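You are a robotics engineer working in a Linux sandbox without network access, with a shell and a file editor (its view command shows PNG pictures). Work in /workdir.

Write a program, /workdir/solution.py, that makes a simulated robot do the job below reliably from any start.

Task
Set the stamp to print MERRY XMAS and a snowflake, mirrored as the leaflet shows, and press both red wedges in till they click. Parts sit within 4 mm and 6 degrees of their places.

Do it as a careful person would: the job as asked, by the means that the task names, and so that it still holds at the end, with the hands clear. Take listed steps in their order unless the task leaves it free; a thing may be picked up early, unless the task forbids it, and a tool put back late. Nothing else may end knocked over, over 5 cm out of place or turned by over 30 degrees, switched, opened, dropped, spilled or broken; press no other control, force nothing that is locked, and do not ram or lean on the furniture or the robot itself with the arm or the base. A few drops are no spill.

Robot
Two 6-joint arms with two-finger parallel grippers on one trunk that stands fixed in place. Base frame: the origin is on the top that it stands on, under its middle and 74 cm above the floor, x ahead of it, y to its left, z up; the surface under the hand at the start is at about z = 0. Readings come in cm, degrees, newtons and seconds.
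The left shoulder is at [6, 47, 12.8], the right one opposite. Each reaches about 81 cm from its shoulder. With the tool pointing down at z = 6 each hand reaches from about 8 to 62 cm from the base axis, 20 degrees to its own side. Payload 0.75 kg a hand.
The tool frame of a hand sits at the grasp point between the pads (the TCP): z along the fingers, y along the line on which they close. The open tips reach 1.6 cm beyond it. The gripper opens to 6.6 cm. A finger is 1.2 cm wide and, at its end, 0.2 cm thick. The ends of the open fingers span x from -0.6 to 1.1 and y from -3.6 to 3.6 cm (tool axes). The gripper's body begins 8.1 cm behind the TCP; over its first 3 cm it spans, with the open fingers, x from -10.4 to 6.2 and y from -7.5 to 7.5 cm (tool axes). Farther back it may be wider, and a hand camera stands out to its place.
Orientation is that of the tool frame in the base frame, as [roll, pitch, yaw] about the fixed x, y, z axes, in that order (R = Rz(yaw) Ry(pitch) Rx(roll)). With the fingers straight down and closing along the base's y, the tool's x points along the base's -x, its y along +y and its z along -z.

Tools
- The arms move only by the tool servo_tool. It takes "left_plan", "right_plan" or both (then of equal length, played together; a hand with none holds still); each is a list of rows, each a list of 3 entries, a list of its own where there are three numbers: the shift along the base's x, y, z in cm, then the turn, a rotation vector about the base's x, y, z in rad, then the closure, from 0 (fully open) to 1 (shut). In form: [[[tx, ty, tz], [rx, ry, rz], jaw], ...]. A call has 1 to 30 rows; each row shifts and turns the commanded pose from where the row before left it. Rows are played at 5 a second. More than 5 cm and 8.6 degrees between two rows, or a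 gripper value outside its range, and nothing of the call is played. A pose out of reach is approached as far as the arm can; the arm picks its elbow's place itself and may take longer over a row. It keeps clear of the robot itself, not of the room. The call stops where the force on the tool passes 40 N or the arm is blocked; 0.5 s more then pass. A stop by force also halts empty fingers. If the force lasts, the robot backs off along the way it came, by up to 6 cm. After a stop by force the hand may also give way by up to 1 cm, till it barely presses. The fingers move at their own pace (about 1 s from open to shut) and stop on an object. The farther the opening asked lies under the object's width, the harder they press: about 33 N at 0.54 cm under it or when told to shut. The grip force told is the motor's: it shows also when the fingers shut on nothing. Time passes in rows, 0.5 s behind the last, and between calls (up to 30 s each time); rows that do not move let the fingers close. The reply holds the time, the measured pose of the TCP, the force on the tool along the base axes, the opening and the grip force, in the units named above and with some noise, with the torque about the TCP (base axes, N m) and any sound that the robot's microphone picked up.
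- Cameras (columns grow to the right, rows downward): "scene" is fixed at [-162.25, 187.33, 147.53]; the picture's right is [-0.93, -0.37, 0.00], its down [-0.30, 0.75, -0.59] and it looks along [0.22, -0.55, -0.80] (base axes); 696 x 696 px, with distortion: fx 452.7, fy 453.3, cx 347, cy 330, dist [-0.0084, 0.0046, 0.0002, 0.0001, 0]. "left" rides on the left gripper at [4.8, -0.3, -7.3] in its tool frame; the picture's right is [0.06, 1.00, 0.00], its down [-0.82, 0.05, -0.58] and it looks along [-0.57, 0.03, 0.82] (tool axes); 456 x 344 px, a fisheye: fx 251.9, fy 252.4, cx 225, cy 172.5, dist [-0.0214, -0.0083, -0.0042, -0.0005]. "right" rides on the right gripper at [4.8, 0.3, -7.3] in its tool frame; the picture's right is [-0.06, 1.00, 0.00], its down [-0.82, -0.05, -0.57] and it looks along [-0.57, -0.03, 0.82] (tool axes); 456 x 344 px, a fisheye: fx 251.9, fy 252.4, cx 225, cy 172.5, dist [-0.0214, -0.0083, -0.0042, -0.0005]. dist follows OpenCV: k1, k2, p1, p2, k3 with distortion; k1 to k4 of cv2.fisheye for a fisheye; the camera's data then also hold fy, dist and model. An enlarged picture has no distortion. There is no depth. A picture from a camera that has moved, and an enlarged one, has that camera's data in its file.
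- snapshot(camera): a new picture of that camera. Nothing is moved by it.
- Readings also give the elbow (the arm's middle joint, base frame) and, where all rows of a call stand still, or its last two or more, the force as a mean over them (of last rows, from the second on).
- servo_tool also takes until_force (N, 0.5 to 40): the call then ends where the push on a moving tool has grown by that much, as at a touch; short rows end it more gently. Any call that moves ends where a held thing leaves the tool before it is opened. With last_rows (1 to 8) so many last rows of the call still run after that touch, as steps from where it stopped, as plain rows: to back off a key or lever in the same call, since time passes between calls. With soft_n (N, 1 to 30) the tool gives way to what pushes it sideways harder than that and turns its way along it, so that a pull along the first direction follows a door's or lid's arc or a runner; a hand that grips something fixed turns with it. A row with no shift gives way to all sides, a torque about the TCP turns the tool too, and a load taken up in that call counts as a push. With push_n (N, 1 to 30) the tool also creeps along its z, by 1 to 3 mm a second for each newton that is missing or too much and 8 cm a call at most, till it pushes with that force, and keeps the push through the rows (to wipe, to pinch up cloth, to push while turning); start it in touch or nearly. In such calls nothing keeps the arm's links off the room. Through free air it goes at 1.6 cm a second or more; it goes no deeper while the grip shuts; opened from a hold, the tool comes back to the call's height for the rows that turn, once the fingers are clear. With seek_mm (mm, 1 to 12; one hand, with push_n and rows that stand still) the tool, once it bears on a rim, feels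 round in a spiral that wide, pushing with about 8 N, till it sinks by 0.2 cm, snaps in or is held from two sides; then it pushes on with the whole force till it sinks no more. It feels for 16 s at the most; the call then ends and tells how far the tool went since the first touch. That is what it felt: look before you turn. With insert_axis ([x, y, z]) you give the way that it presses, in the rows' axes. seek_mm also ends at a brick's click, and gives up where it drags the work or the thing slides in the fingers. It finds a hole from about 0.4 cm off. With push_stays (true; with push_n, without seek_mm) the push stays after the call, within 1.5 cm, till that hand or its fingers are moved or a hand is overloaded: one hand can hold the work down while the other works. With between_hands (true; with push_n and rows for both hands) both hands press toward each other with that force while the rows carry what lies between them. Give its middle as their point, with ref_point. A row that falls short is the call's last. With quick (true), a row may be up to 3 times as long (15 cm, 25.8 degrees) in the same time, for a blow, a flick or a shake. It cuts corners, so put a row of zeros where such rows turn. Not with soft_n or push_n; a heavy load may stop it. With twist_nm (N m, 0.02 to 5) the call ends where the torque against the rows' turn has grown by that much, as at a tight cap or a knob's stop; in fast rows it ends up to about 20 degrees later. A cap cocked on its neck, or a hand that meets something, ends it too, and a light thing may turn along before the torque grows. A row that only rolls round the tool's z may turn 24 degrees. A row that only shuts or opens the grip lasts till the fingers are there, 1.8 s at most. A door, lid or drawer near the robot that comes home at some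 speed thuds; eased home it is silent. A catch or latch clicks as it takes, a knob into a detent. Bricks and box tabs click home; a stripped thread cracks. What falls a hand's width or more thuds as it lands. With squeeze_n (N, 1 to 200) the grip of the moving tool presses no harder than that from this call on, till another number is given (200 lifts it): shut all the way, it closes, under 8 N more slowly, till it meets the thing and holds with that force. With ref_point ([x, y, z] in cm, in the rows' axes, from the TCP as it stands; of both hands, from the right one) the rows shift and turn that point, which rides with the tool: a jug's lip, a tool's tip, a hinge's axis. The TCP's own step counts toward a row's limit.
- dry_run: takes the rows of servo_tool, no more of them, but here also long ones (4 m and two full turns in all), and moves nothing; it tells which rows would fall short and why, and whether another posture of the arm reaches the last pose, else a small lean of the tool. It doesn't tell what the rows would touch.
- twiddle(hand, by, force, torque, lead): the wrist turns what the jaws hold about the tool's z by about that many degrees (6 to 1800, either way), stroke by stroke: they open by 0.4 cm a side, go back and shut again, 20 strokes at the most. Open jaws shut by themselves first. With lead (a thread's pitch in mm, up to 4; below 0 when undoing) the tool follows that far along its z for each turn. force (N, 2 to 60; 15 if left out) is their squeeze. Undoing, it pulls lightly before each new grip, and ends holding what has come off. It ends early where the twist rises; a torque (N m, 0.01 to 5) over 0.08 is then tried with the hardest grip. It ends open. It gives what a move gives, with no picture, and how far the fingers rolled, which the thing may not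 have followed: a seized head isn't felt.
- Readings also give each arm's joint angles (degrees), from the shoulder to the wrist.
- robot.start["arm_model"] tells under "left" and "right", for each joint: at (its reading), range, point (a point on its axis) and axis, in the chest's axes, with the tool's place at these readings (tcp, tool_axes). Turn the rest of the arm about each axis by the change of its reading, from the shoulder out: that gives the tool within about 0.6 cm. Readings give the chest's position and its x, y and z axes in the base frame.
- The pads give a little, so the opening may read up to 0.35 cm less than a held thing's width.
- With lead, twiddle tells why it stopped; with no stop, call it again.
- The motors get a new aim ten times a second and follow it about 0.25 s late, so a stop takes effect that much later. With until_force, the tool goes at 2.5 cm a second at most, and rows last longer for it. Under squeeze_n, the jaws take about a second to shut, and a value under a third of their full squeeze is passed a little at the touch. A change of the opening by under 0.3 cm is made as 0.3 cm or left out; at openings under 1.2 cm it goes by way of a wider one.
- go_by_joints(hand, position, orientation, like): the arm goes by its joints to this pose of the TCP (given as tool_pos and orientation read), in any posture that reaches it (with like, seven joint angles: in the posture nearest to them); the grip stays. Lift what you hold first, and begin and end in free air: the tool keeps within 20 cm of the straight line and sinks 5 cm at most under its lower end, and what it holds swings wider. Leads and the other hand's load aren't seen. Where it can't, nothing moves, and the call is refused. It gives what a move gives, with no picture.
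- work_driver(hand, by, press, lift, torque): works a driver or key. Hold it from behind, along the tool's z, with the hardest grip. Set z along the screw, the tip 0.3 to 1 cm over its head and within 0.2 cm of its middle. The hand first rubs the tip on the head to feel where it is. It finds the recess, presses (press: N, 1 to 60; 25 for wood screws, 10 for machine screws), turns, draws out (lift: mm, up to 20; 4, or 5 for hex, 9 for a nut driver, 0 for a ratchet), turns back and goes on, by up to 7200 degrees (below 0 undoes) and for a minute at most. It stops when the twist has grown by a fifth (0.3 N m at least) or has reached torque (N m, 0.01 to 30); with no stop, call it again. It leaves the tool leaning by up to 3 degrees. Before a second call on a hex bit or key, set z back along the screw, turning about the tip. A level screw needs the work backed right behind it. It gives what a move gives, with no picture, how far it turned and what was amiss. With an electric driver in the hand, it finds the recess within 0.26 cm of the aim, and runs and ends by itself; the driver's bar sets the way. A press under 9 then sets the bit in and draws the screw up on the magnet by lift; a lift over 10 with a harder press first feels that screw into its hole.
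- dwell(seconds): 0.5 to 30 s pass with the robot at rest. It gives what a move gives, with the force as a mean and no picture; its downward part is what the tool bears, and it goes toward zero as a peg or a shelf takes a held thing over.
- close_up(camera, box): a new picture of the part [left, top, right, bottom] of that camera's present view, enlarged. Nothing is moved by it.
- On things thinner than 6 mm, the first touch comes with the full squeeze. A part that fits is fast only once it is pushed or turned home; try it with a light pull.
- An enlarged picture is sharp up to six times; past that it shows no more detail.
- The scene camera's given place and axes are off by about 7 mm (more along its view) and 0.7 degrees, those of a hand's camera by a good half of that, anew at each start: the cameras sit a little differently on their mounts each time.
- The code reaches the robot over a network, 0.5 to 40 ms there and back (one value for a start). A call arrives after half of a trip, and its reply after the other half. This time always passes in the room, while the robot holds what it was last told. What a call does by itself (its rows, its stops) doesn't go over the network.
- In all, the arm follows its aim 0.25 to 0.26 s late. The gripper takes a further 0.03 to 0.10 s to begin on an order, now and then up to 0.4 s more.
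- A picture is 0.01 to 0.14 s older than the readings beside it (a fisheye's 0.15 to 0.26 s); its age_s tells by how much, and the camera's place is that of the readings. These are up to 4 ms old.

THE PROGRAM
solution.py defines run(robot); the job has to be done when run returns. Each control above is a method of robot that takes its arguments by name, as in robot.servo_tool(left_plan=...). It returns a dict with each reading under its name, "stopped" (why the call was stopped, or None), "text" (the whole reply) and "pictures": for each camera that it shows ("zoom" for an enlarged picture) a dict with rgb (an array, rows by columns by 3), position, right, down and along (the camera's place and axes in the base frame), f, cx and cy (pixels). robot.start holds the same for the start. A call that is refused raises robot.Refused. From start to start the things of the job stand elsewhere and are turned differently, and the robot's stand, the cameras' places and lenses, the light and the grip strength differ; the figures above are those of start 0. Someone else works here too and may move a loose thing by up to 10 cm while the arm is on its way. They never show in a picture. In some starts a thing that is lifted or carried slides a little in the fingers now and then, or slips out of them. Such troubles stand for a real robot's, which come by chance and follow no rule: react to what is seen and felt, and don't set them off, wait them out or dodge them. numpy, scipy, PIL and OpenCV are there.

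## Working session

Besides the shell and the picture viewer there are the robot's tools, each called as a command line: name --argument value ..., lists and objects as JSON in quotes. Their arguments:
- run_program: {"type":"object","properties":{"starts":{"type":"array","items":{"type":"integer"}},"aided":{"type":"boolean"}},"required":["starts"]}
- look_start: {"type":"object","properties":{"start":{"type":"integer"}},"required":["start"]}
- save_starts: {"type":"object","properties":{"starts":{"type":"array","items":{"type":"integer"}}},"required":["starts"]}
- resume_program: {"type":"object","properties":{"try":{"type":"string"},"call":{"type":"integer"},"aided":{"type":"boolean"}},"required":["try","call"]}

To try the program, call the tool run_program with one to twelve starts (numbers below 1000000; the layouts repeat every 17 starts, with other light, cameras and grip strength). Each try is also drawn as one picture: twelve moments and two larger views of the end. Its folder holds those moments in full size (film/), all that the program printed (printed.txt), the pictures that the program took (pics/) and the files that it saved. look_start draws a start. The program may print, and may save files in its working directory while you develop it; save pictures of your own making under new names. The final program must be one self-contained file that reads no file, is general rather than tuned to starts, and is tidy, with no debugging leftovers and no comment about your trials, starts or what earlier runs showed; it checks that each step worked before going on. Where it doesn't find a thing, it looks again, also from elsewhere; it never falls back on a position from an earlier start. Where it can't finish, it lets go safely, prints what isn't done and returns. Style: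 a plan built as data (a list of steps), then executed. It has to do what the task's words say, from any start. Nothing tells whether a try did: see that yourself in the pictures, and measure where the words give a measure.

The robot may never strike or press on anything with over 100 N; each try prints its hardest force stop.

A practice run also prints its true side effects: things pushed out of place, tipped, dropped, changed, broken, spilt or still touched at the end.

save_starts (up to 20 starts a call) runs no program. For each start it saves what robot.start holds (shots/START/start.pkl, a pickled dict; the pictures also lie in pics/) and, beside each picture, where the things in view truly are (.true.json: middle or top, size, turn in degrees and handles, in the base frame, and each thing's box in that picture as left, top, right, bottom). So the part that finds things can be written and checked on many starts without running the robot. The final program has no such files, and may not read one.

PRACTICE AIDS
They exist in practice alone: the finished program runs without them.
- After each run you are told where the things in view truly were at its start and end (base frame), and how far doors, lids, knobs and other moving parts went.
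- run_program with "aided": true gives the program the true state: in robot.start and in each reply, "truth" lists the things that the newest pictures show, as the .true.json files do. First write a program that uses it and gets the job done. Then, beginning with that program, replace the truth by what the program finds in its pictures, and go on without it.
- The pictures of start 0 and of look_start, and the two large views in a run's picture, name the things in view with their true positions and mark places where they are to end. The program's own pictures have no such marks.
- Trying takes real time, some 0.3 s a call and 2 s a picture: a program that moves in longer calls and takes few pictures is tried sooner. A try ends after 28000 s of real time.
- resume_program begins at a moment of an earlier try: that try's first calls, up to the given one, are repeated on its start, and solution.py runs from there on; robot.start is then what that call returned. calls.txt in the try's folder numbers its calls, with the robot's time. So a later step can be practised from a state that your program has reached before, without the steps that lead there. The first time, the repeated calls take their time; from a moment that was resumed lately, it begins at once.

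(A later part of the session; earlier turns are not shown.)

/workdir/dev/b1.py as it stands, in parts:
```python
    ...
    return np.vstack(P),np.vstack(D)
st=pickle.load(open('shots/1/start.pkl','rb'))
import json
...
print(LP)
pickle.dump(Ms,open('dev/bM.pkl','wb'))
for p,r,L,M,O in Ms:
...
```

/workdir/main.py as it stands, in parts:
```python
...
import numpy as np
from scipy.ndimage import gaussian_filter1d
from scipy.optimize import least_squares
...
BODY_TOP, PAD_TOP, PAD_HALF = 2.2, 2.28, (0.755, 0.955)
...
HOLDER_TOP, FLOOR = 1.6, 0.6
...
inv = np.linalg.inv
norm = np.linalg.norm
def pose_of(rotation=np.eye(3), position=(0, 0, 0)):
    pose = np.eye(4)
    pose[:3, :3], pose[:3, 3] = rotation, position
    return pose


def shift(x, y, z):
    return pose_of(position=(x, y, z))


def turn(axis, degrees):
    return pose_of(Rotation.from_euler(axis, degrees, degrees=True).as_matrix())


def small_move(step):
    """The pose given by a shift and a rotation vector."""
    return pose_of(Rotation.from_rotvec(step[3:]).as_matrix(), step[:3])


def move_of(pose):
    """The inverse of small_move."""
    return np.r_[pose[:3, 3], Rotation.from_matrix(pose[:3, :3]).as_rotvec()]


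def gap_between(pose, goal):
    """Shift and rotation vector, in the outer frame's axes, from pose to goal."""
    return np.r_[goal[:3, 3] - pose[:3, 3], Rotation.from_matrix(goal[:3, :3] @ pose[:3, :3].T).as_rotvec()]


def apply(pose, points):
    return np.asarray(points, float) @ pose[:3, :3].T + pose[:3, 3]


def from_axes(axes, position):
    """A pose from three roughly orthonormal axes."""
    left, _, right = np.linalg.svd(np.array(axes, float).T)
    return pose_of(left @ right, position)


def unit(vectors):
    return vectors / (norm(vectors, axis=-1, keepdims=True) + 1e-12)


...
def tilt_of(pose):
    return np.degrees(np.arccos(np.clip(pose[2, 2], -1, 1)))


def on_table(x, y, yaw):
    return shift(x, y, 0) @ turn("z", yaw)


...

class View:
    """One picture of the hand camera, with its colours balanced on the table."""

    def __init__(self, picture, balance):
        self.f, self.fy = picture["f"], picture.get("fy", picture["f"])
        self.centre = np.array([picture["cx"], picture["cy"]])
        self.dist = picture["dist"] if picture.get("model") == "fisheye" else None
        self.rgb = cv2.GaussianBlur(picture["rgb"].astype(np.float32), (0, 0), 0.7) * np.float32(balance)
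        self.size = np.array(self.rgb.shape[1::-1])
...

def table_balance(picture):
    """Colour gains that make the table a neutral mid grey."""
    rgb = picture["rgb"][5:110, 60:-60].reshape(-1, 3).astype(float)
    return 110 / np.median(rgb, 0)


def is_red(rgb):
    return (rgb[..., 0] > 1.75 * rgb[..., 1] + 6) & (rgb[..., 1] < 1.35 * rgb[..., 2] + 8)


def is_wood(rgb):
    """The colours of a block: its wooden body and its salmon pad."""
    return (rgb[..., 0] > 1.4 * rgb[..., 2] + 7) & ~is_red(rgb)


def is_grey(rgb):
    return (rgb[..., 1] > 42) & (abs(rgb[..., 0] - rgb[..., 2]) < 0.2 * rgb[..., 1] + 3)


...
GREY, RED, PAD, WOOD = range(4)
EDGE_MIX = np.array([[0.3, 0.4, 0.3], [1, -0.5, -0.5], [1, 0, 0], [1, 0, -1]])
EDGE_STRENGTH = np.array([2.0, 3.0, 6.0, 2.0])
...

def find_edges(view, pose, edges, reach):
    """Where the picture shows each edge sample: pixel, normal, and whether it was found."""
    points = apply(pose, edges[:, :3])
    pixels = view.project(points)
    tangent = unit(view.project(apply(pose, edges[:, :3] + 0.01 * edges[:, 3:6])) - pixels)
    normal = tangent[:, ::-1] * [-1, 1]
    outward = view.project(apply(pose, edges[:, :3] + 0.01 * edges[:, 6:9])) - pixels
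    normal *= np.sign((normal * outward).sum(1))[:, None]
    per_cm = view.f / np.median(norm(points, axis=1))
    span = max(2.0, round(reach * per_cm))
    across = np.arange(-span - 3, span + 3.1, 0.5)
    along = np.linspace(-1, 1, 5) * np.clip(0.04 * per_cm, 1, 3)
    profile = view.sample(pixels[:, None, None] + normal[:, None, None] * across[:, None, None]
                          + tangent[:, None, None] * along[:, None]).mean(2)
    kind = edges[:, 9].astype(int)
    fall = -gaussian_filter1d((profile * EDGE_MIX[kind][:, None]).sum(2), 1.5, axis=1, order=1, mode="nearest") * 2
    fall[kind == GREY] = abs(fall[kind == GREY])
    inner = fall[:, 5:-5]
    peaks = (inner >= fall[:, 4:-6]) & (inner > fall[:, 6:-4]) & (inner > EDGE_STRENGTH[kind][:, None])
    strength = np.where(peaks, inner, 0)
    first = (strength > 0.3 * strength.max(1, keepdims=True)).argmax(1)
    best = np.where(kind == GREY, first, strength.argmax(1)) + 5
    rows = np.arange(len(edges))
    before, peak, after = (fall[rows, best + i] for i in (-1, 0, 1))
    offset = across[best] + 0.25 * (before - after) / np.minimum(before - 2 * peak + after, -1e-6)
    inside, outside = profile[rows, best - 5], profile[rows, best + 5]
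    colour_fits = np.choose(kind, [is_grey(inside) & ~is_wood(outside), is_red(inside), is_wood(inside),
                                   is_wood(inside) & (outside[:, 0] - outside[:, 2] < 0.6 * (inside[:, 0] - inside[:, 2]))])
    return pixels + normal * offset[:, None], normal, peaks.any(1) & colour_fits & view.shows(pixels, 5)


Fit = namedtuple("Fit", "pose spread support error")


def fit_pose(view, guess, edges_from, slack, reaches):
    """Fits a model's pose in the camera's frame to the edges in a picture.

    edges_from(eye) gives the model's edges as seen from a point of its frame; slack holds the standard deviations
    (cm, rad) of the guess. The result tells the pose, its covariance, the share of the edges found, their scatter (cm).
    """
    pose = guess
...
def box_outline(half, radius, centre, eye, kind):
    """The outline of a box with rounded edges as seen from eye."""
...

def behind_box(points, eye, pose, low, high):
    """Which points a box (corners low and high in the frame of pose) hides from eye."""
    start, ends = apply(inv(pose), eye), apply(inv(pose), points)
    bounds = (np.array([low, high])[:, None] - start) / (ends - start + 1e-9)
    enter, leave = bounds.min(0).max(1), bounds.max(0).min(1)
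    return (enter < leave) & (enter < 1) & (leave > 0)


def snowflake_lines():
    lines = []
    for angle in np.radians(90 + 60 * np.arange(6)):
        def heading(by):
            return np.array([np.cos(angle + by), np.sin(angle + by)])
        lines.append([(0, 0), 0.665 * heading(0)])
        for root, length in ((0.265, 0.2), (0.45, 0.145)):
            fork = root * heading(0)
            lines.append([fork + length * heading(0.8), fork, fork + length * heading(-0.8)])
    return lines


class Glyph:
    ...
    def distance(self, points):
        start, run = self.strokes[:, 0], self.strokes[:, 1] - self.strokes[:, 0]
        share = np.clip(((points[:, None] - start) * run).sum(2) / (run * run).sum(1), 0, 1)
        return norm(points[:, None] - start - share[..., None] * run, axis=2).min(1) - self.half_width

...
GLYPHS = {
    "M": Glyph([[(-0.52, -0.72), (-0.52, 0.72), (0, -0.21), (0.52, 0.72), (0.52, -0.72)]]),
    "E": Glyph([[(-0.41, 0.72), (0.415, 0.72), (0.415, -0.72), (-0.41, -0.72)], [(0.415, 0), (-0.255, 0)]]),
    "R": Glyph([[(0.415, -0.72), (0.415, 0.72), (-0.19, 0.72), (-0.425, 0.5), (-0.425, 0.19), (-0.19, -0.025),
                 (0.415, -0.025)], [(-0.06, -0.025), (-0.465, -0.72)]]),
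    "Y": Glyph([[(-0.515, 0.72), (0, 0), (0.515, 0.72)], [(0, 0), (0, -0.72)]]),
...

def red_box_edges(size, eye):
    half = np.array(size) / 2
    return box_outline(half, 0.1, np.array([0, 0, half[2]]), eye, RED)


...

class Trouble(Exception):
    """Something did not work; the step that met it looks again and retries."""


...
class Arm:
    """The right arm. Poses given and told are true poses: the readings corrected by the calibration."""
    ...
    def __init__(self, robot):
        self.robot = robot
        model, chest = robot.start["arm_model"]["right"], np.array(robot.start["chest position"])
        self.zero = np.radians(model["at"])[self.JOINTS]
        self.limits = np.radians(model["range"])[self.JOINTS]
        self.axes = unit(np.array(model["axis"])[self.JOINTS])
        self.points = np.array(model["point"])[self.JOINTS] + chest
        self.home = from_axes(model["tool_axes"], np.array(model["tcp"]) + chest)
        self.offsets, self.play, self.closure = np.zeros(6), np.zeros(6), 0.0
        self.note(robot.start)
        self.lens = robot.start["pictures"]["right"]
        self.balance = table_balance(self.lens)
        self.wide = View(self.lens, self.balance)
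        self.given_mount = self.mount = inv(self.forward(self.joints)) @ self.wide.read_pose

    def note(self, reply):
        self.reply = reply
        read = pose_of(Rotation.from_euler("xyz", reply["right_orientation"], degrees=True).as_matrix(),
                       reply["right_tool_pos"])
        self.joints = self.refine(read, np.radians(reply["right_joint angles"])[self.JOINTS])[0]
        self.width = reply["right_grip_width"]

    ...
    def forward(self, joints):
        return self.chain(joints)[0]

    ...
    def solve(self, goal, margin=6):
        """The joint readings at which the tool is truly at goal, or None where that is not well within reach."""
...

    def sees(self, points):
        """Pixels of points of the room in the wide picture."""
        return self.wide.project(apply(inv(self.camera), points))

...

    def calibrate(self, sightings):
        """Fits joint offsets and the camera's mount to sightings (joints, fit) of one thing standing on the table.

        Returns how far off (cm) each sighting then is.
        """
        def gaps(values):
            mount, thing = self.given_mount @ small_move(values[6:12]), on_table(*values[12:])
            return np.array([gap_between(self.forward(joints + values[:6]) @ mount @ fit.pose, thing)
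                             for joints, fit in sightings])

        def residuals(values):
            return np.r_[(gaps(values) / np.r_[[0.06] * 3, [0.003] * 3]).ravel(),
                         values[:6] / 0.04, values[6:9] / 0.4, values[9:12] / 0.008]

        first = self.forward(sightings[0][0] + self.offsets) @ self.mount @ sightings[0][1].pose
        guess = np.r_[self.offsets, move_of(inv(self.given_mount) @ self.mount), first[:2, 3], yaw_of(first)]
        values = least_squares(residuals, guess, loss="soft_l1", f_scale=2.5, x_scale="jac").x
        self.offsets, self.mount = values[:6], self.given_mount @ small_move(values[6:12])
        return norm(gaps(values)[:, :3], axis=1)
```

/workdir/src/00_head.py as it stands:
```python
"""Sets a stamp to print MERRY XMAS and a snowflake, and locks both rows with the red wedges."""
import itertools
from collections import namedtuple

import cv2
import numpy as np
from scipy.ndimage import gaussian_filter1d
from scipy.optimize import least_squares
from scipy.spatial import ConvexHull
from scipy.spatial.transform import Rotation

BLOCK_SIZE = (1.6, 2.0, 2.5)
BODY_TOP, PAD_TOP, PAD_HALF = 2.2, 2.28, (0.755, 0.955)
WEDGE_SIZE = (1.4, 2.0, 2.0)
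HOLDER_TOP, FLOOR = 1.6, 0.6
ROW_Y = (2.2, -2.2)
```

View /workdir/dev/a.png

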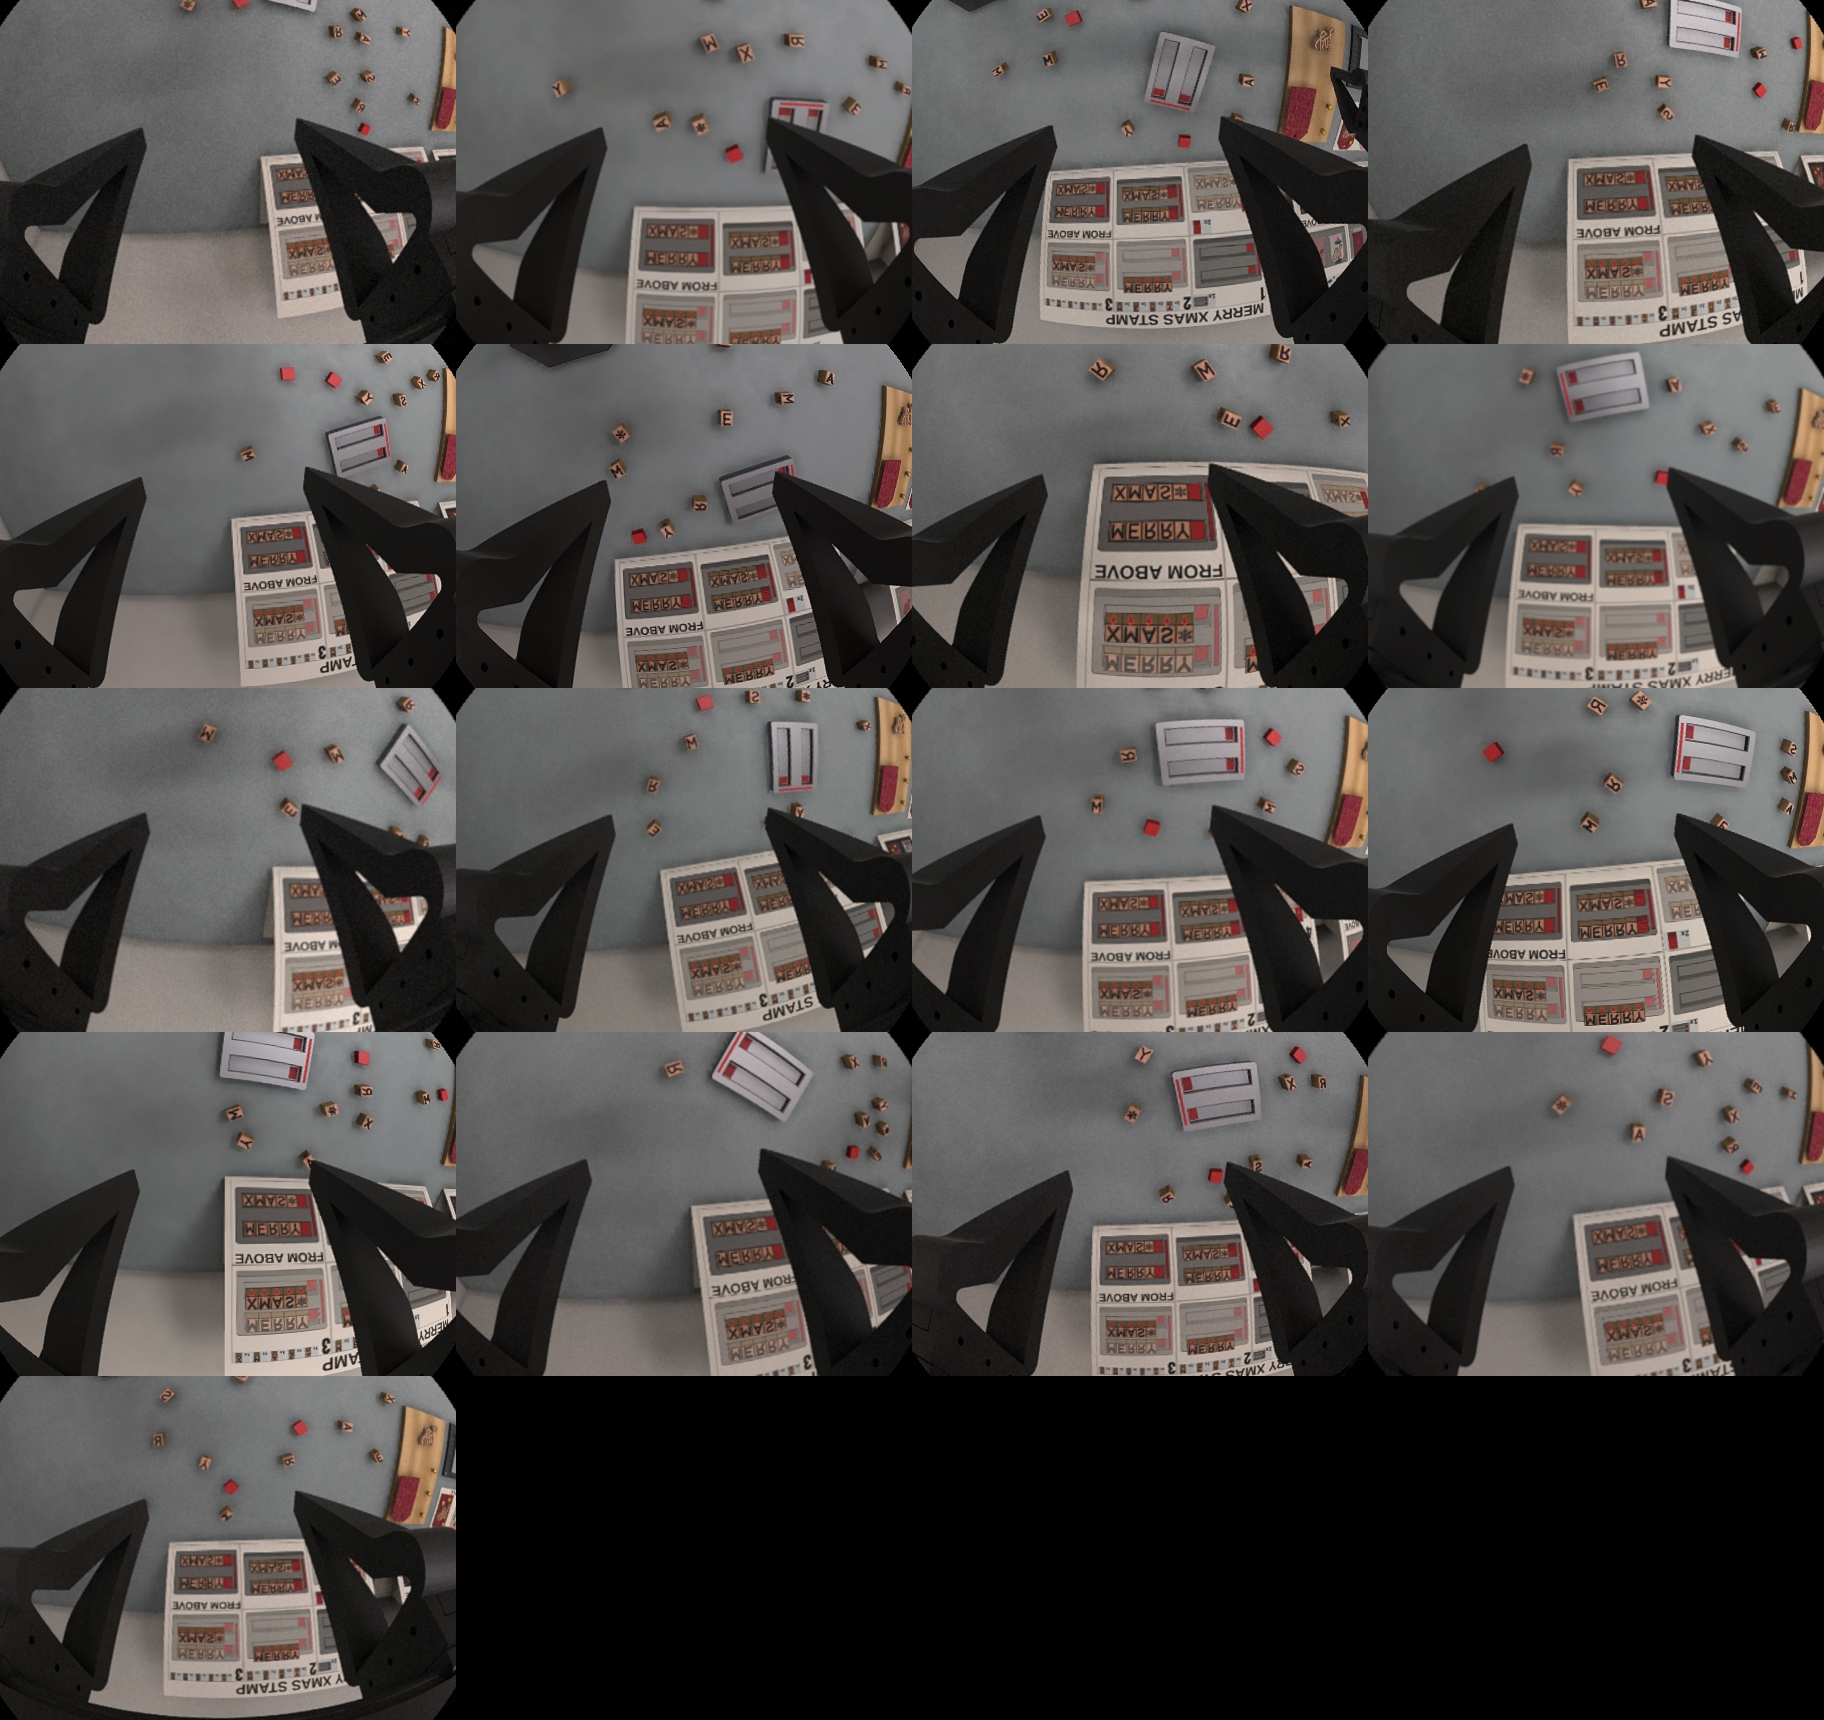

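```bash
cd /workdir; cp -r src dev/src_old; python3 - <<'E'
import re
s=open('src/20_view.py').read()
a=s.index('class View:'); b=s.index('def table_balance')
s=s[:a]+'''class Lens:
    """The optics that took a picture."""

    def __init__(self, picture):
        self.f = picture["f"]
        self.scale = np.array([self.f, picture.get("fy", self.f)])
        self.centre = np.array([picture["cx"], picture["cy"]])
        self.size = np.array(picture["rgb"].shape[1::-1])
        self.dist = picture["dist"] if picture.get("model") == "fisheye" else None

    def project(self, points):
        """Pixels of points given in the camera's frame."""
        if self.dist is None:
            flat = points[..., :2] / np.maximum(points[..., 2:], 1e-3)
        else:
            radius = norm(points[..., :2], axis=-1, keepdims=True) + 1e-9
            angle = np.minimum(np.arctan2(radius, points[..., 2:]), 1.35)
            flat = points[..., :2] / radius * angle * (1 + sum(k * angle ** (2 * i + 2) for i, k in enumerate(self.dist)))
        return flat * self.scale + self.centre


class View:
    """One picture of the hand camera, its colours balanced on the table. Places are given in the base frame."""

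    def __init__(self, picture, balance, camera, fingers):
        self.lens, self.camera, self.fingers = Lens(picture), camera, fingers
        self.eye, self.to_camera = camera[:3, 3], inv(camera)
        self.rgb = cv2.GaussianBlur(picture["rgb"].astype(np.float32), (0, 0), 0.7) * np.float32(balance)

    def project(self, points):
        return self.lens.project(apply(self.to_camera, points))

    def per_cm(self, points):
        return self.lens.f / np.median(norm(points - self.eye, axis=-1))

    def shows(self, points, solids=(), margin=5):
        """Which points are in the picture, and hidden neither by the fingers nor by these convex solids."""
        pixels = self.project(points)
        shown = np.all((pixels > margin) & (pixels < self.lens.size - 1 - margin), -1)
        for corners in (*self.fingers, *solids):
            planes = ConvexHull(corners).equations
            rate = (points - self.eye) @ planes[:, :3].T + 1e-12
            share = -(planes[:, :3] @ self.eye + planes[:, 3]) / rate
            shown &= np.where(rate < 0, share, 0).max(-1) >= np.where(rate > 0, share, 1).min(-1)
        return shown

    def sample(self, pixels):
        maps = np.float32(pixels).reshape(len(pixels), -1, 2)
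        return cv2.remap(self.rgb, maps, None, cv2.INTER_LINEAR).reshape(pixels.shape[:-1] + (3,))

    def plan_view(self, frame, half, per_cm):
        """The picture redrawn on the x-y plane of a frame, rows along y, and the place of each of its pixels."""
        ticks = np.arange(-round(half * per_cm), round(half * per_cm) + 1) / per_cm
        x, y = np.meshgrid(ticks, ticks)
        points = apply(frame, np.stack([x, y, 0 * x], -1))
        return self.sample(self.project(points)), points


'''+s[b:]
a=s.index('def find_edges'); 
s=s[:a]+'''def find_edges(view, pose, edges, reach):
    """Where the picture shows each edge sample: pixel, normal, and whether it was found."""
    points = apply(pose, edges[:, :3])
    pixels, per_cm = view.project(points), view.per_cm(points)
    tangent = unit(view.project(apply(pose, edges[:, :3] + 0.01 * edges[:, 3:6])) - pixels)
    normal = tangent[:, ::-1] * [-1, 1]
    outward = view.project(apply(pose, edges[:, :3] + 0.01 * edges[:, 6:9])) - pixels
    normal *= np.sign((normal * outward).sum(1))[:, None]
    span = max(2.0, round(reach * per_cm))
    across = np.arange(-span - 3, span + 3.1, 0.5)
    along = np.linspace(-1, 1, 5) * np.clip(0.04 * per_cm, 1, 3)
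    profile = view.sample(pixels[:, None, None] + normal[:, None, None] * across[:, None, None]
                          + tangent[:, None, None] * along[:, None]).mean(2)
    kind = edges[:, 9].astype(int)
    fall = -gaussian_filter1d((profile * EDGE_MIX[kind][:, None]).sum(2), 1.5, axis=1, order=1, mode="nearest") * 2
    fall[kind == GREY] = abs(fall[kind == GREY])
    inner = fall[:, 5:-5]
    peaks = (inner >= fall[:, 4:-6]) & (inner > fall[:, 6:-4]) & (inner > EDGE_STRENGTH[kind][:, None])
    strength = np.where(peaks, inner, 0)
    first = (strength > 0.3 * strength.max(1, keepdims=True)).argmax(1)
    best = np.where(kind == GREY, first, strength.argmax(1)) + 5
    rows = np.arange(len(edges))
    before, peak, after = (fall[rows, best + i] for i in (-1, 0, 1))
    offset = across[best] + 0.25 * (before - after) / np.minimum(before - 2 * peak + after, -1e-6)
    inside, outside = profile[rows, best - 5], profile[rows, best + 5]
    warmth_falls = outside[:, 0] - outside[:, 2] < 0.6 * (inside[:, 0] - inside[:, 2])
    colour_fits = np.choose(kind, [is_grey(inside) & ~is_wood(outside), is_red(inside), is_wood(inside),
                                   is_wood(inside) & warmth_falls])
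    return pixels + normal * offset[:, None], normal, peaks.any(1) & colour_fits


Fit = namedtuple("Fit", "pose spread support found")


def fit_pose(view, guess, edges_from, slack, reaches, solids=()):
    """Fits a model's pose to the edges in a picture.

    edges_from(eye) gives the model's edges as seen from a point of its frame; slack holds the standard deviations
    (cm, rad) of the guess in its own axes. The result tells the pose, its standard deviations, and the share and
    the number of the edge samples in sight that were found.
    """
    pose, failed = guess, Fit(guess, np.array(slack), 0.0, 0)
    prior = np.diag(1 / np.asarray(slack, float) ** 2)
    for reach in reaches:
        edges = edges_from(apply(inv(pose), view.eye))
        edges = edges[view.shows(apply(pose, edges[:, :3]), solids)]
        if len(edges) < 8:
            return failed
        found, normal, good = find_edges(view, pose, edges, reach)
        points, found, normal = edges[good, :3], found[good], normal[good]
        if len(points) < 8:
            return failed
        per_cm = view.per_cm(apply(pose, points))
        scale = max(reach / 4, 0.5 / per_cm)

        def misses(trial):
            return ((view.project(apply(trial, points)) - found) * normal).sum(1) / per_cm

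        for _ in range(3):
            miss = misses(pose)
            slope = np.stack([(misses(pose @ nudge) - miss) / NUDGE for nudge in NUDGES], 1)
            weight = 1 / (1 + (miss / scale) ** 2) ** 2 / (0.02 ** 2 + (1 / per_cm) ** 2)
            information = slope.T @ (slope * weight[:, None]) + prior
            pose = pose @ small_move(-np.linalg.solve(information, slope.T @ (weight * miss)
                                                      + prior @ move_of(inv(guess) @ pose)))
    close = (abs(misses(pose)) < 0.02 + 0.8 / per_cm).sum()
    return Fit(pose, np.sqrt(np.diag(inv(information))), close / len(edges), close)


def best_fit(fits):
    return max(fits, key=lambda fit: fit.support * fit.found)


'''
s=s.replace('Fit = namedtuple("Fit", "pose spread support found")','''Fit = namedtuple("Fit", "pose spread support found")
NUDGE = 1e-4
NUDGES = [small_move(NUDGE * step) for step in np.eye(6)]''')
open('src/20_view.py','w').write(s)

s=open('src/30_models.py').read()
a=s.index('def behind_box'); b=s.index('def snowflake_lines')
s=s[:a]+'''def box_corners(pose, size, margin=0.0):
    """The corners of a box whose frame lies under its middle."""
    signs = np.array(list(itertools.product((-1, 1), repeat=3)))
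    return apply(pose, signs * (np.array(size) / 2 + margin) + [0, 0, size[2] / 2])


'''+s[b:]
s=s.replace('''def red_box_edges(size, eye):
    half = np.array(size) / 2
    return box_outline(half, 0.1, np.array([0, 0, half[2]]), eye, RED)''','''def plain_box_edges(size, kind, eye):
    half = np.array(size) / 2
    return box_outline(half, 0.1, np.array([0, 0, half[2]]), eye, kind)''')
open('src/30_models.py','w').write(s)

s=open('src/40_arm.py').read()
s=s.replace('''        self.lens = robot.start["pictures"]["right"]
        self.balance = table_balance(self.lens)
        self.wide = View(self.lens, self.balance)
        self.given_mount = self.mount = inv(self.forward(self.joints)) @ self.wide.read_pose
''','''        picture = robot.start["pictures"]["right"]
        self.lens, self.balance = Lens(picture), table_balance(picture)
        camera = from_axes([picture[axis] for axis in ("right", "down", "along")], picture["position"])
        self.given_mount = self.mount = inv(self.forward(self.joints)) @ camera
''')
a=s.index('    def sees(self'); b=s.index('    def calibrate')
s=s[:a]+'''    def view_of(self, picture):
        fingers = [apply(self.pose, (FINGER + [0, self.width / 2, 0]) * [1, side, 1]) for side in (1, -1)]
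        return View(picture, self.balance, self.camera, fingers)

    def zoom(self, point, radius):
        """An enlarged picture of what lies within that radius of a point."""
        point = apply(inv(self.camera), point)
        half = np.clip(self.lens.f * np.arctan(radius / norm(point)), 36, 150)
        centre = np.clip(self.lens.project(point), half, self.lens.size - half)
        reply = self.robot.close_up(camera="right", box=np.r_[centre - half, centre + half].tolist())
        return self.view_of(reply["pictures"]["zoom"])

    def snapshot(self):
        return self.view_of(self.robot.snapshot(camera="right")["pictures"]["right"])

'''+s[b:]
s=s.replace('''        """Fits joint offsets and the camera's mount to sightings (joints, fit) of one thing standing on the table.

        Returns how far off (cm) each sighting then is.''','''        """Fits joint offsets and the camera's mount to sightings of one thing that stands on the table.

        A sighting holds the joint readings and the thing's pose in the camera's frame. Returns how far off (cm) each is.''')
s=s.replace('''@ mount @ fit.pose, thing)
                             for joints, fit in sightings''','''@ mount @ seen, thing)
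                             for joints, seen in sightings''').replace('sightings[0][1].pose','sightings[0][1]')
s=s.replace('''class Trouble(Exception):''','''# The corners of a finger, with a little to spare, in the tool's axes and from the face of its pad.
FINGER = np.array([(x, y, z) for z, xs, ys in ((1.7, (-0.25, 1.05), (0, 0.35)), (-4, (-1.15, 2.5), (0, 2.8)))
                   for x in xs for y in ys])


class Trouble(Exception):''')
open('src/40_arm.py','w').write(s)
E
cat > src/35_find.py <<'E'
# ---------------------------------------------------------------- finding things in a picture

PLAN_SCALE = 12                                        # pixels per cm of a picture redrawn from above
LOOSE = (2, 2, 2, 0.1, 0.1, 0.1)                       # slack of a fit: nothing known
LEVEL = (0.4, 0.4, 0.04, 0.004, 0.004, 0.15)           # slack of a fit: resting on the table
FINE, COARSE = (0.12, 0.07, 0.05), (0.4, 0.25, 0.12, 0.06)


def peaks_of(scores, places, least, spacing):
    """Indices of the best scores, no two of them nearer than spacing."""
    left, peaks = np.flatnonzero(scores > least), []
    while len(left):
        peaks.append(left[scores[left].argmax()])
        left = left[norm(places[left] - places[peaks[-1]], axis=1) > spacing]
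    return peaks


def find_holder(view, centre, half, slack):
    """Looks for the red bar and fits the holder beside it. Gives the best fit, or None."""
    image, places = view.plan_view(shift(*centre[:2], HOLDER_TOP), half, PLAN_SCALE)
    red = is_red(image).astype(np.float32)
    x, y = np.mgrid[-45:46, -45:46][::-1] / PLAN_SCALE
    yaws, scores = np.arange(0, 360, 4), []
    for yaw in np.radians(yaws):
        across, along = x * np.cos(yaw) + y * np.sin(yaw), abs(y * np.cos(yaw) - x * np.sin(yaw))
        bar = (abs(across) < 0.17) & (along < 3.2)
        beside = ((across < -0.35) & (across > -0.7) | (abs(across) < 0.3) & (along > 3.45)) & (along < 3.75)
        scores.append(cv2.filter2D(red, -1, np.float32(bar / bar.sum() - beside / beside.sum())).ravel())
    scores, places, fits = np.array(scores), places.reshape(-1, 3), []
    for peak in peaks_of(scores.max(0), places, 0.4, 4)[:2]:
        for yaw in yaws[scores[:, peak].argmax()] + np.array([0, 180]):
            guess = on_table(*places[peak, :2], yaw)
            sight = unit(apply(inv(guess), view.eye))
            fits += [fit_pose(view, guess @ shift(*(nearer * sight)) @ turn("z", by) @ shift(5.457, 0, 0),
                              holder_edges, slack, COARSE)
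                     for by in (-3, 0, 3) for nearer in (-slack[2] / 2, 0, slack[2] / 2)]
    fits = [fit for fit in fits if fit.support > 0.6 and fit.found > 70 and tilt_of(fit.pose) < 15]
    return best_fit(fits) if fits else None


class SignReader:
    """Finds the faces of blocks by correlating the picture with each sign at each turn."""

    RADIUS, YAWS = 14, np.arange(0, 360, 7.5)

    def __init__(self):
        y, x = np.mgrid[-self.RADIUS:self.RADIUS + 1, -self.RADIUS:self.RADIUS + 1].reshape(2, -1) / PLAN_SCALE
        grids = [np.c_[x * np.cos(a) + y * np.sin(a), y * np.cos(a) - x * np.sin(a)] for a in np.radians(self.YAWS)]
        self.masks = np.float32([np.all(abs(grid) < np.array(PAD_HALF) - 0.03, 1) for grid in grids])
        patterns = np.float32([[np.tanh((glyph.distance(grid) - 0.02) / 0.07) for grid in grids]
                               for glyph in GLYPHS.values()]) * self.masks
        patterns -= self.masks * (patterns.sum(2) / self.masks.sum(1))[..., None]
        self.patterns = unit(patterns)

    def find(self, view, frame, half, least=0.6):
        """(score, sign, pose) of each block whose face lies near the middle of the frame's x-y plane."""
        image, places = view.plan_view(frame, half + self.RADIUS / PLAN_SCALE, PLAN_SCALE)
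        inner = np.s_[self.RADIUS:-self.RADIUS, self.RADIUS:-self.RADIUS]
        share = cv2.blur(is_wood(image).astype(np.float32), (19, 19))[inner]
        rows, columns = np.nonzero((share > 0.25) & (share < 0.93))
        if not len(rows):
            return []
        windows = sliding_window_view(image[..., 0] - 0.5 * image[..., 2], (2 * self.RADIUS + 1,) * 2)
        patches, places = windows[rows, columns].reshape(len(rows), -1), places[inner][rows, columns]
        variance = patches ** 2 @ self.masks.T - (patches @ self.masks.T) ** 2 / self.masks.sum(1)
        scores = np.stack([patches @ patterns.T / np.sqrt(np.maximum(variance, 0) + 25 * self.masks.sum(1))
                           for patterns in self.patterns], 1)
        blocks = []
        for peak in peaks_of(scores.max((1, 2)), places, least, 1.35):
            sign, yaw = np.unravel_index(scores[peak].argmax(), scores[peak].shape)
            pose = pose_of(frame[:3, :3], places[peak]) @ turn("z", self.YAWS[yaw]) @ shift(0, 0, -FACE_HEIGHT)
            blocks.append((scores[peak].max(), list(GLYPHS)[sign], pose))
        return blocks


E
sed -i 's/^BODY_TOP, PAD_TOP, PAD_HALF = .*/BODY_TOP, PAD_TOP, FACE_HEIGHT, PAD_HALF = 2.2, 2.28, 2.4, (0.755, 0.955)/; s/^from scipy.ndimage/from numpy.lib.stride_tricks import sliding_window_view\nfrom scipy.ndimage/' src/00_head.py
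cat > dev/load.py <<'E'
import glob,sys,pickle,json,time
sys.path.insert(0,'/workdir/dev')
_src=''.join(open(f).read() for f in sorted(glob.glob('/workdir/src/*.py')))
open('/workdir/main.py','w').write(_src)
exec(compile(_src,'/workdir/main.py','exec'))
np.set_printoptions(precision=2,suppress=True,linewidth=200)
def bgr(view,scale=1): return cv2.resize(np.clip(view.rgb[:,:,::-1]*1.2,0,255).astype(np.uint8),None,fx=scale,fy=scale)
def draw(view,pose,edges_from,reach=0.05,scale=1,im=None,solids=()):
    im=bgr(view,scale) if im is None else im
    edges=edges_from(apply(inv(pose),view.eye)); edges=edges[view.shows(apply(pose,edges[:,:3]),solids)]
    if not len(edges): return im
    f,n,g=find_edges(view,pose,edges,reach); u=view.project(apply(pose,edges[:,:3]))
    for a,b,ok in zip(u,f,g):
        if abs(a).max()<3000: cv2.circle(im,tuple(np.round((a+.5)*scale-.5).astype(int).tolist()),1,(0,255,0) if ok and norm(a-b)<1.5 else (0,255,255) if ok else (255,0,255),-1)
    return im
def draw_fingers(view,im,scale=1):
    for c in view.fingers: cv2.polylines(im,[cv2.convexHull(np.int32(view.project(c)*scale))],True,(255,128,0))
    return im
def grid(ims,cols=4,out='/workdir/dev/a.png'):
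    ims=list(ims); h=max(i.shape[0] for i in ims); w=max(i.shape[1] for i in ims)
    ims=[np.pad(i,((0,h-i.shape[0]),(0,w-i.shape[1]),(0,0))) for i in ims]
    while len(ims)%cols: ims.append(ims[0]*0)
    cv2.imwrite(out,np.vstack([np.hstack(ims[i:i+cols]) for i in range(0,len(ims),cols)]))
def label(im,t): cv2.putText(im,str(t),(3,14),0,.5,(0,255,255),1); return im
E
cat > dev/t1.py <<'E'
from load import *
from functools import partial
class R: pass
r=R(); r.start=pickle.load(open('shots/1/start.pkl','rb')); a=Arm(r)
t=time.time(); S=SignReader(); print(time.time()-t)
ims=[]
for p,rep,L,M,O in pickle.load(open('dev/bM.pkl','rb')):
    cam=O@inv(M); a.note(rep)
    v=View(p,a.balance,cam,[apply(cam@inv(a.mount),(FINGER+[0,a.width/2,0])*[1,s,1]) for s in(1,-1)])
    t=time.time(); B=S.find(v,shift(O[0,3]+.33,O[1,3]-.21,2.4),2,0.3); t1=time.time()-t
    f=fit_pose(v,B[0][2],partial(block_edges,B[0][1]),LEVEL,FINE); g=gap_between(O,f.pose)
    print(L,[(round(b[0],2),b[1]) for b in B],g[:3],np.degrees(g[3:]),round(f.support,2),f.found,round(t1,2),round(time.time()-t-t1,2))
    ims.append(draw_fingers(v,draw(v,f.pose,partial(block_edges,B[0][1]))))
grid(ims[:12])
E
python3 dev/t1.py
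```

```text
0.18266081809997559
Y [(np.float32(0.89), 'Y'), (np.float32(0.47), 'E'), (np.float32(0.44), 'X')] [0.01 0.01 0.02] [ 0.09 -0.04 -0.11] 0.87 84 0.01 0.01
Y [(np.float32(0.94), 'Y'), (np.float32(0.42), 'M')] [-0.02 -0.01  0.02] [-0.05  0.18 -0.04] 0.98 88 0.0 0.01
A [(np.float32(0.92), 'A'), (np.float32(0.5), 'E'), (np.float32(0.32), 'Y')] [ 0.02 -0.   -0.01] [ 0.04 -0.16  0.03] 0.83 85 0.01 0.01
A [(np.float32(0.94), 'A'), (np.float32(0.38), 'M')] [-0.   -0.01  0.01] [-0.    0.05  0.72] 0.8 78 0.0 0.01
* [(np.float32(0.91), '*'), (np.float32(0.42), 'Y'), (np.float32(0.39), 'E'), (np.float32(0.34), 'Y')] [0.01 0.01 0.01] [  -0.05    0.02 -179.86] 0.98 90 0.01 0.01
* [(np.float32(0.93), '*'), (np.float32(0.48), 'E')] [-0.01 -0.01  0.  ] [  0.25  -0.02 179.7 ] 0.98 88 0.0 0.01
M [(np.float32(0.86), 'M'), (np.float32(0.44), 'M'), (np.float32(0.41), 'E'), (np.float32(0.37), 'M')] [-0.01 -0.    0.01] [0.02 0.02 0.34] 0.7 78 0.01 0.01
M [(np.float32(0.91), 'M'), (np.float32(0.42), 'M')] [-0.02  0.   -0.  ] [0.11 0.18 0.15] 0.93 128 0.0 0.01
X [(np.float32(0.91), 'X'), (np.float32(0.45), 'M'), (np.float32(0.44), 'E'), (np.float32(0.42), 'M')] [0.   0.   0.01] [  -0.06    0.02 -179.71] 0.77 80 0.01 0.01
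X [(np.float32(0.94), 'X'), (np.float32(0.38), 'M')] [-0.02  0.    0.01] [  -0.34    0.22 -179.7 ] 0.92 105 0.0 0.01
R [(np.float32(0.92), 'R'), (np.float32(0.46), 'E'), (np.float32(0.37), 'E')] [-0.   -0.02  0.02] [-0.    0.02  0.18] 0.84 114 0.0 0.01
R [(np.float32(0.93), 'R'), (np.float32(0.39), 'E')] [ 0.01 -0.02  0.01] [ 0.01 -0.01  0.23] 0.99 87 0.0 0.01
E [(np.float32(0.91), 'E'), (np.float32(0.52), 'Y'), (np.float32(0.4), 'M'), (np.float32(0.31), 'E')] [ 0.   -0.02  0.03] [-0.04 -0.12  0.07] 0.9 125 0.01 0.01
E [(np.float32(0.92), 'E')] [-0.01 -0.01  0.02] [-0.05  0.11  0.05] 0.8 96 0.0 0.01
M [(np.float32(0.9), 'M'), (np.float32(0.44), 'E'), (np.float32(0.41), 'M')] [-0.   -0.    0.02] [-0.04 -0.02  0.09] 0.9 98 0.0 0.01
M [(np.float32(0.92), 'M'), (np.float32(0.4), 'E')] [ 0.   -0.01  0.03] [0.01 0.   0.26] 0.71 91 0.0 0.01
S [(np.float32(0.9), 'S'), (np.float32(0.58), '*'), (np.float32(0.39), 'M'), (np.float32(0.38), 'E')] [ 0.01 -0.01  0.02] [   0.03    0.04 -179.81] 0.95 127 0.01 0.01
S [(np.float32(0.9), 'S'), (np.float32(0.47), 'Y'), (np.float32(0.41), 'E')] [-0.01 -0.01  0.02] [  0.04  -0.   179.15] 0.87 106 0.0 0.01
```

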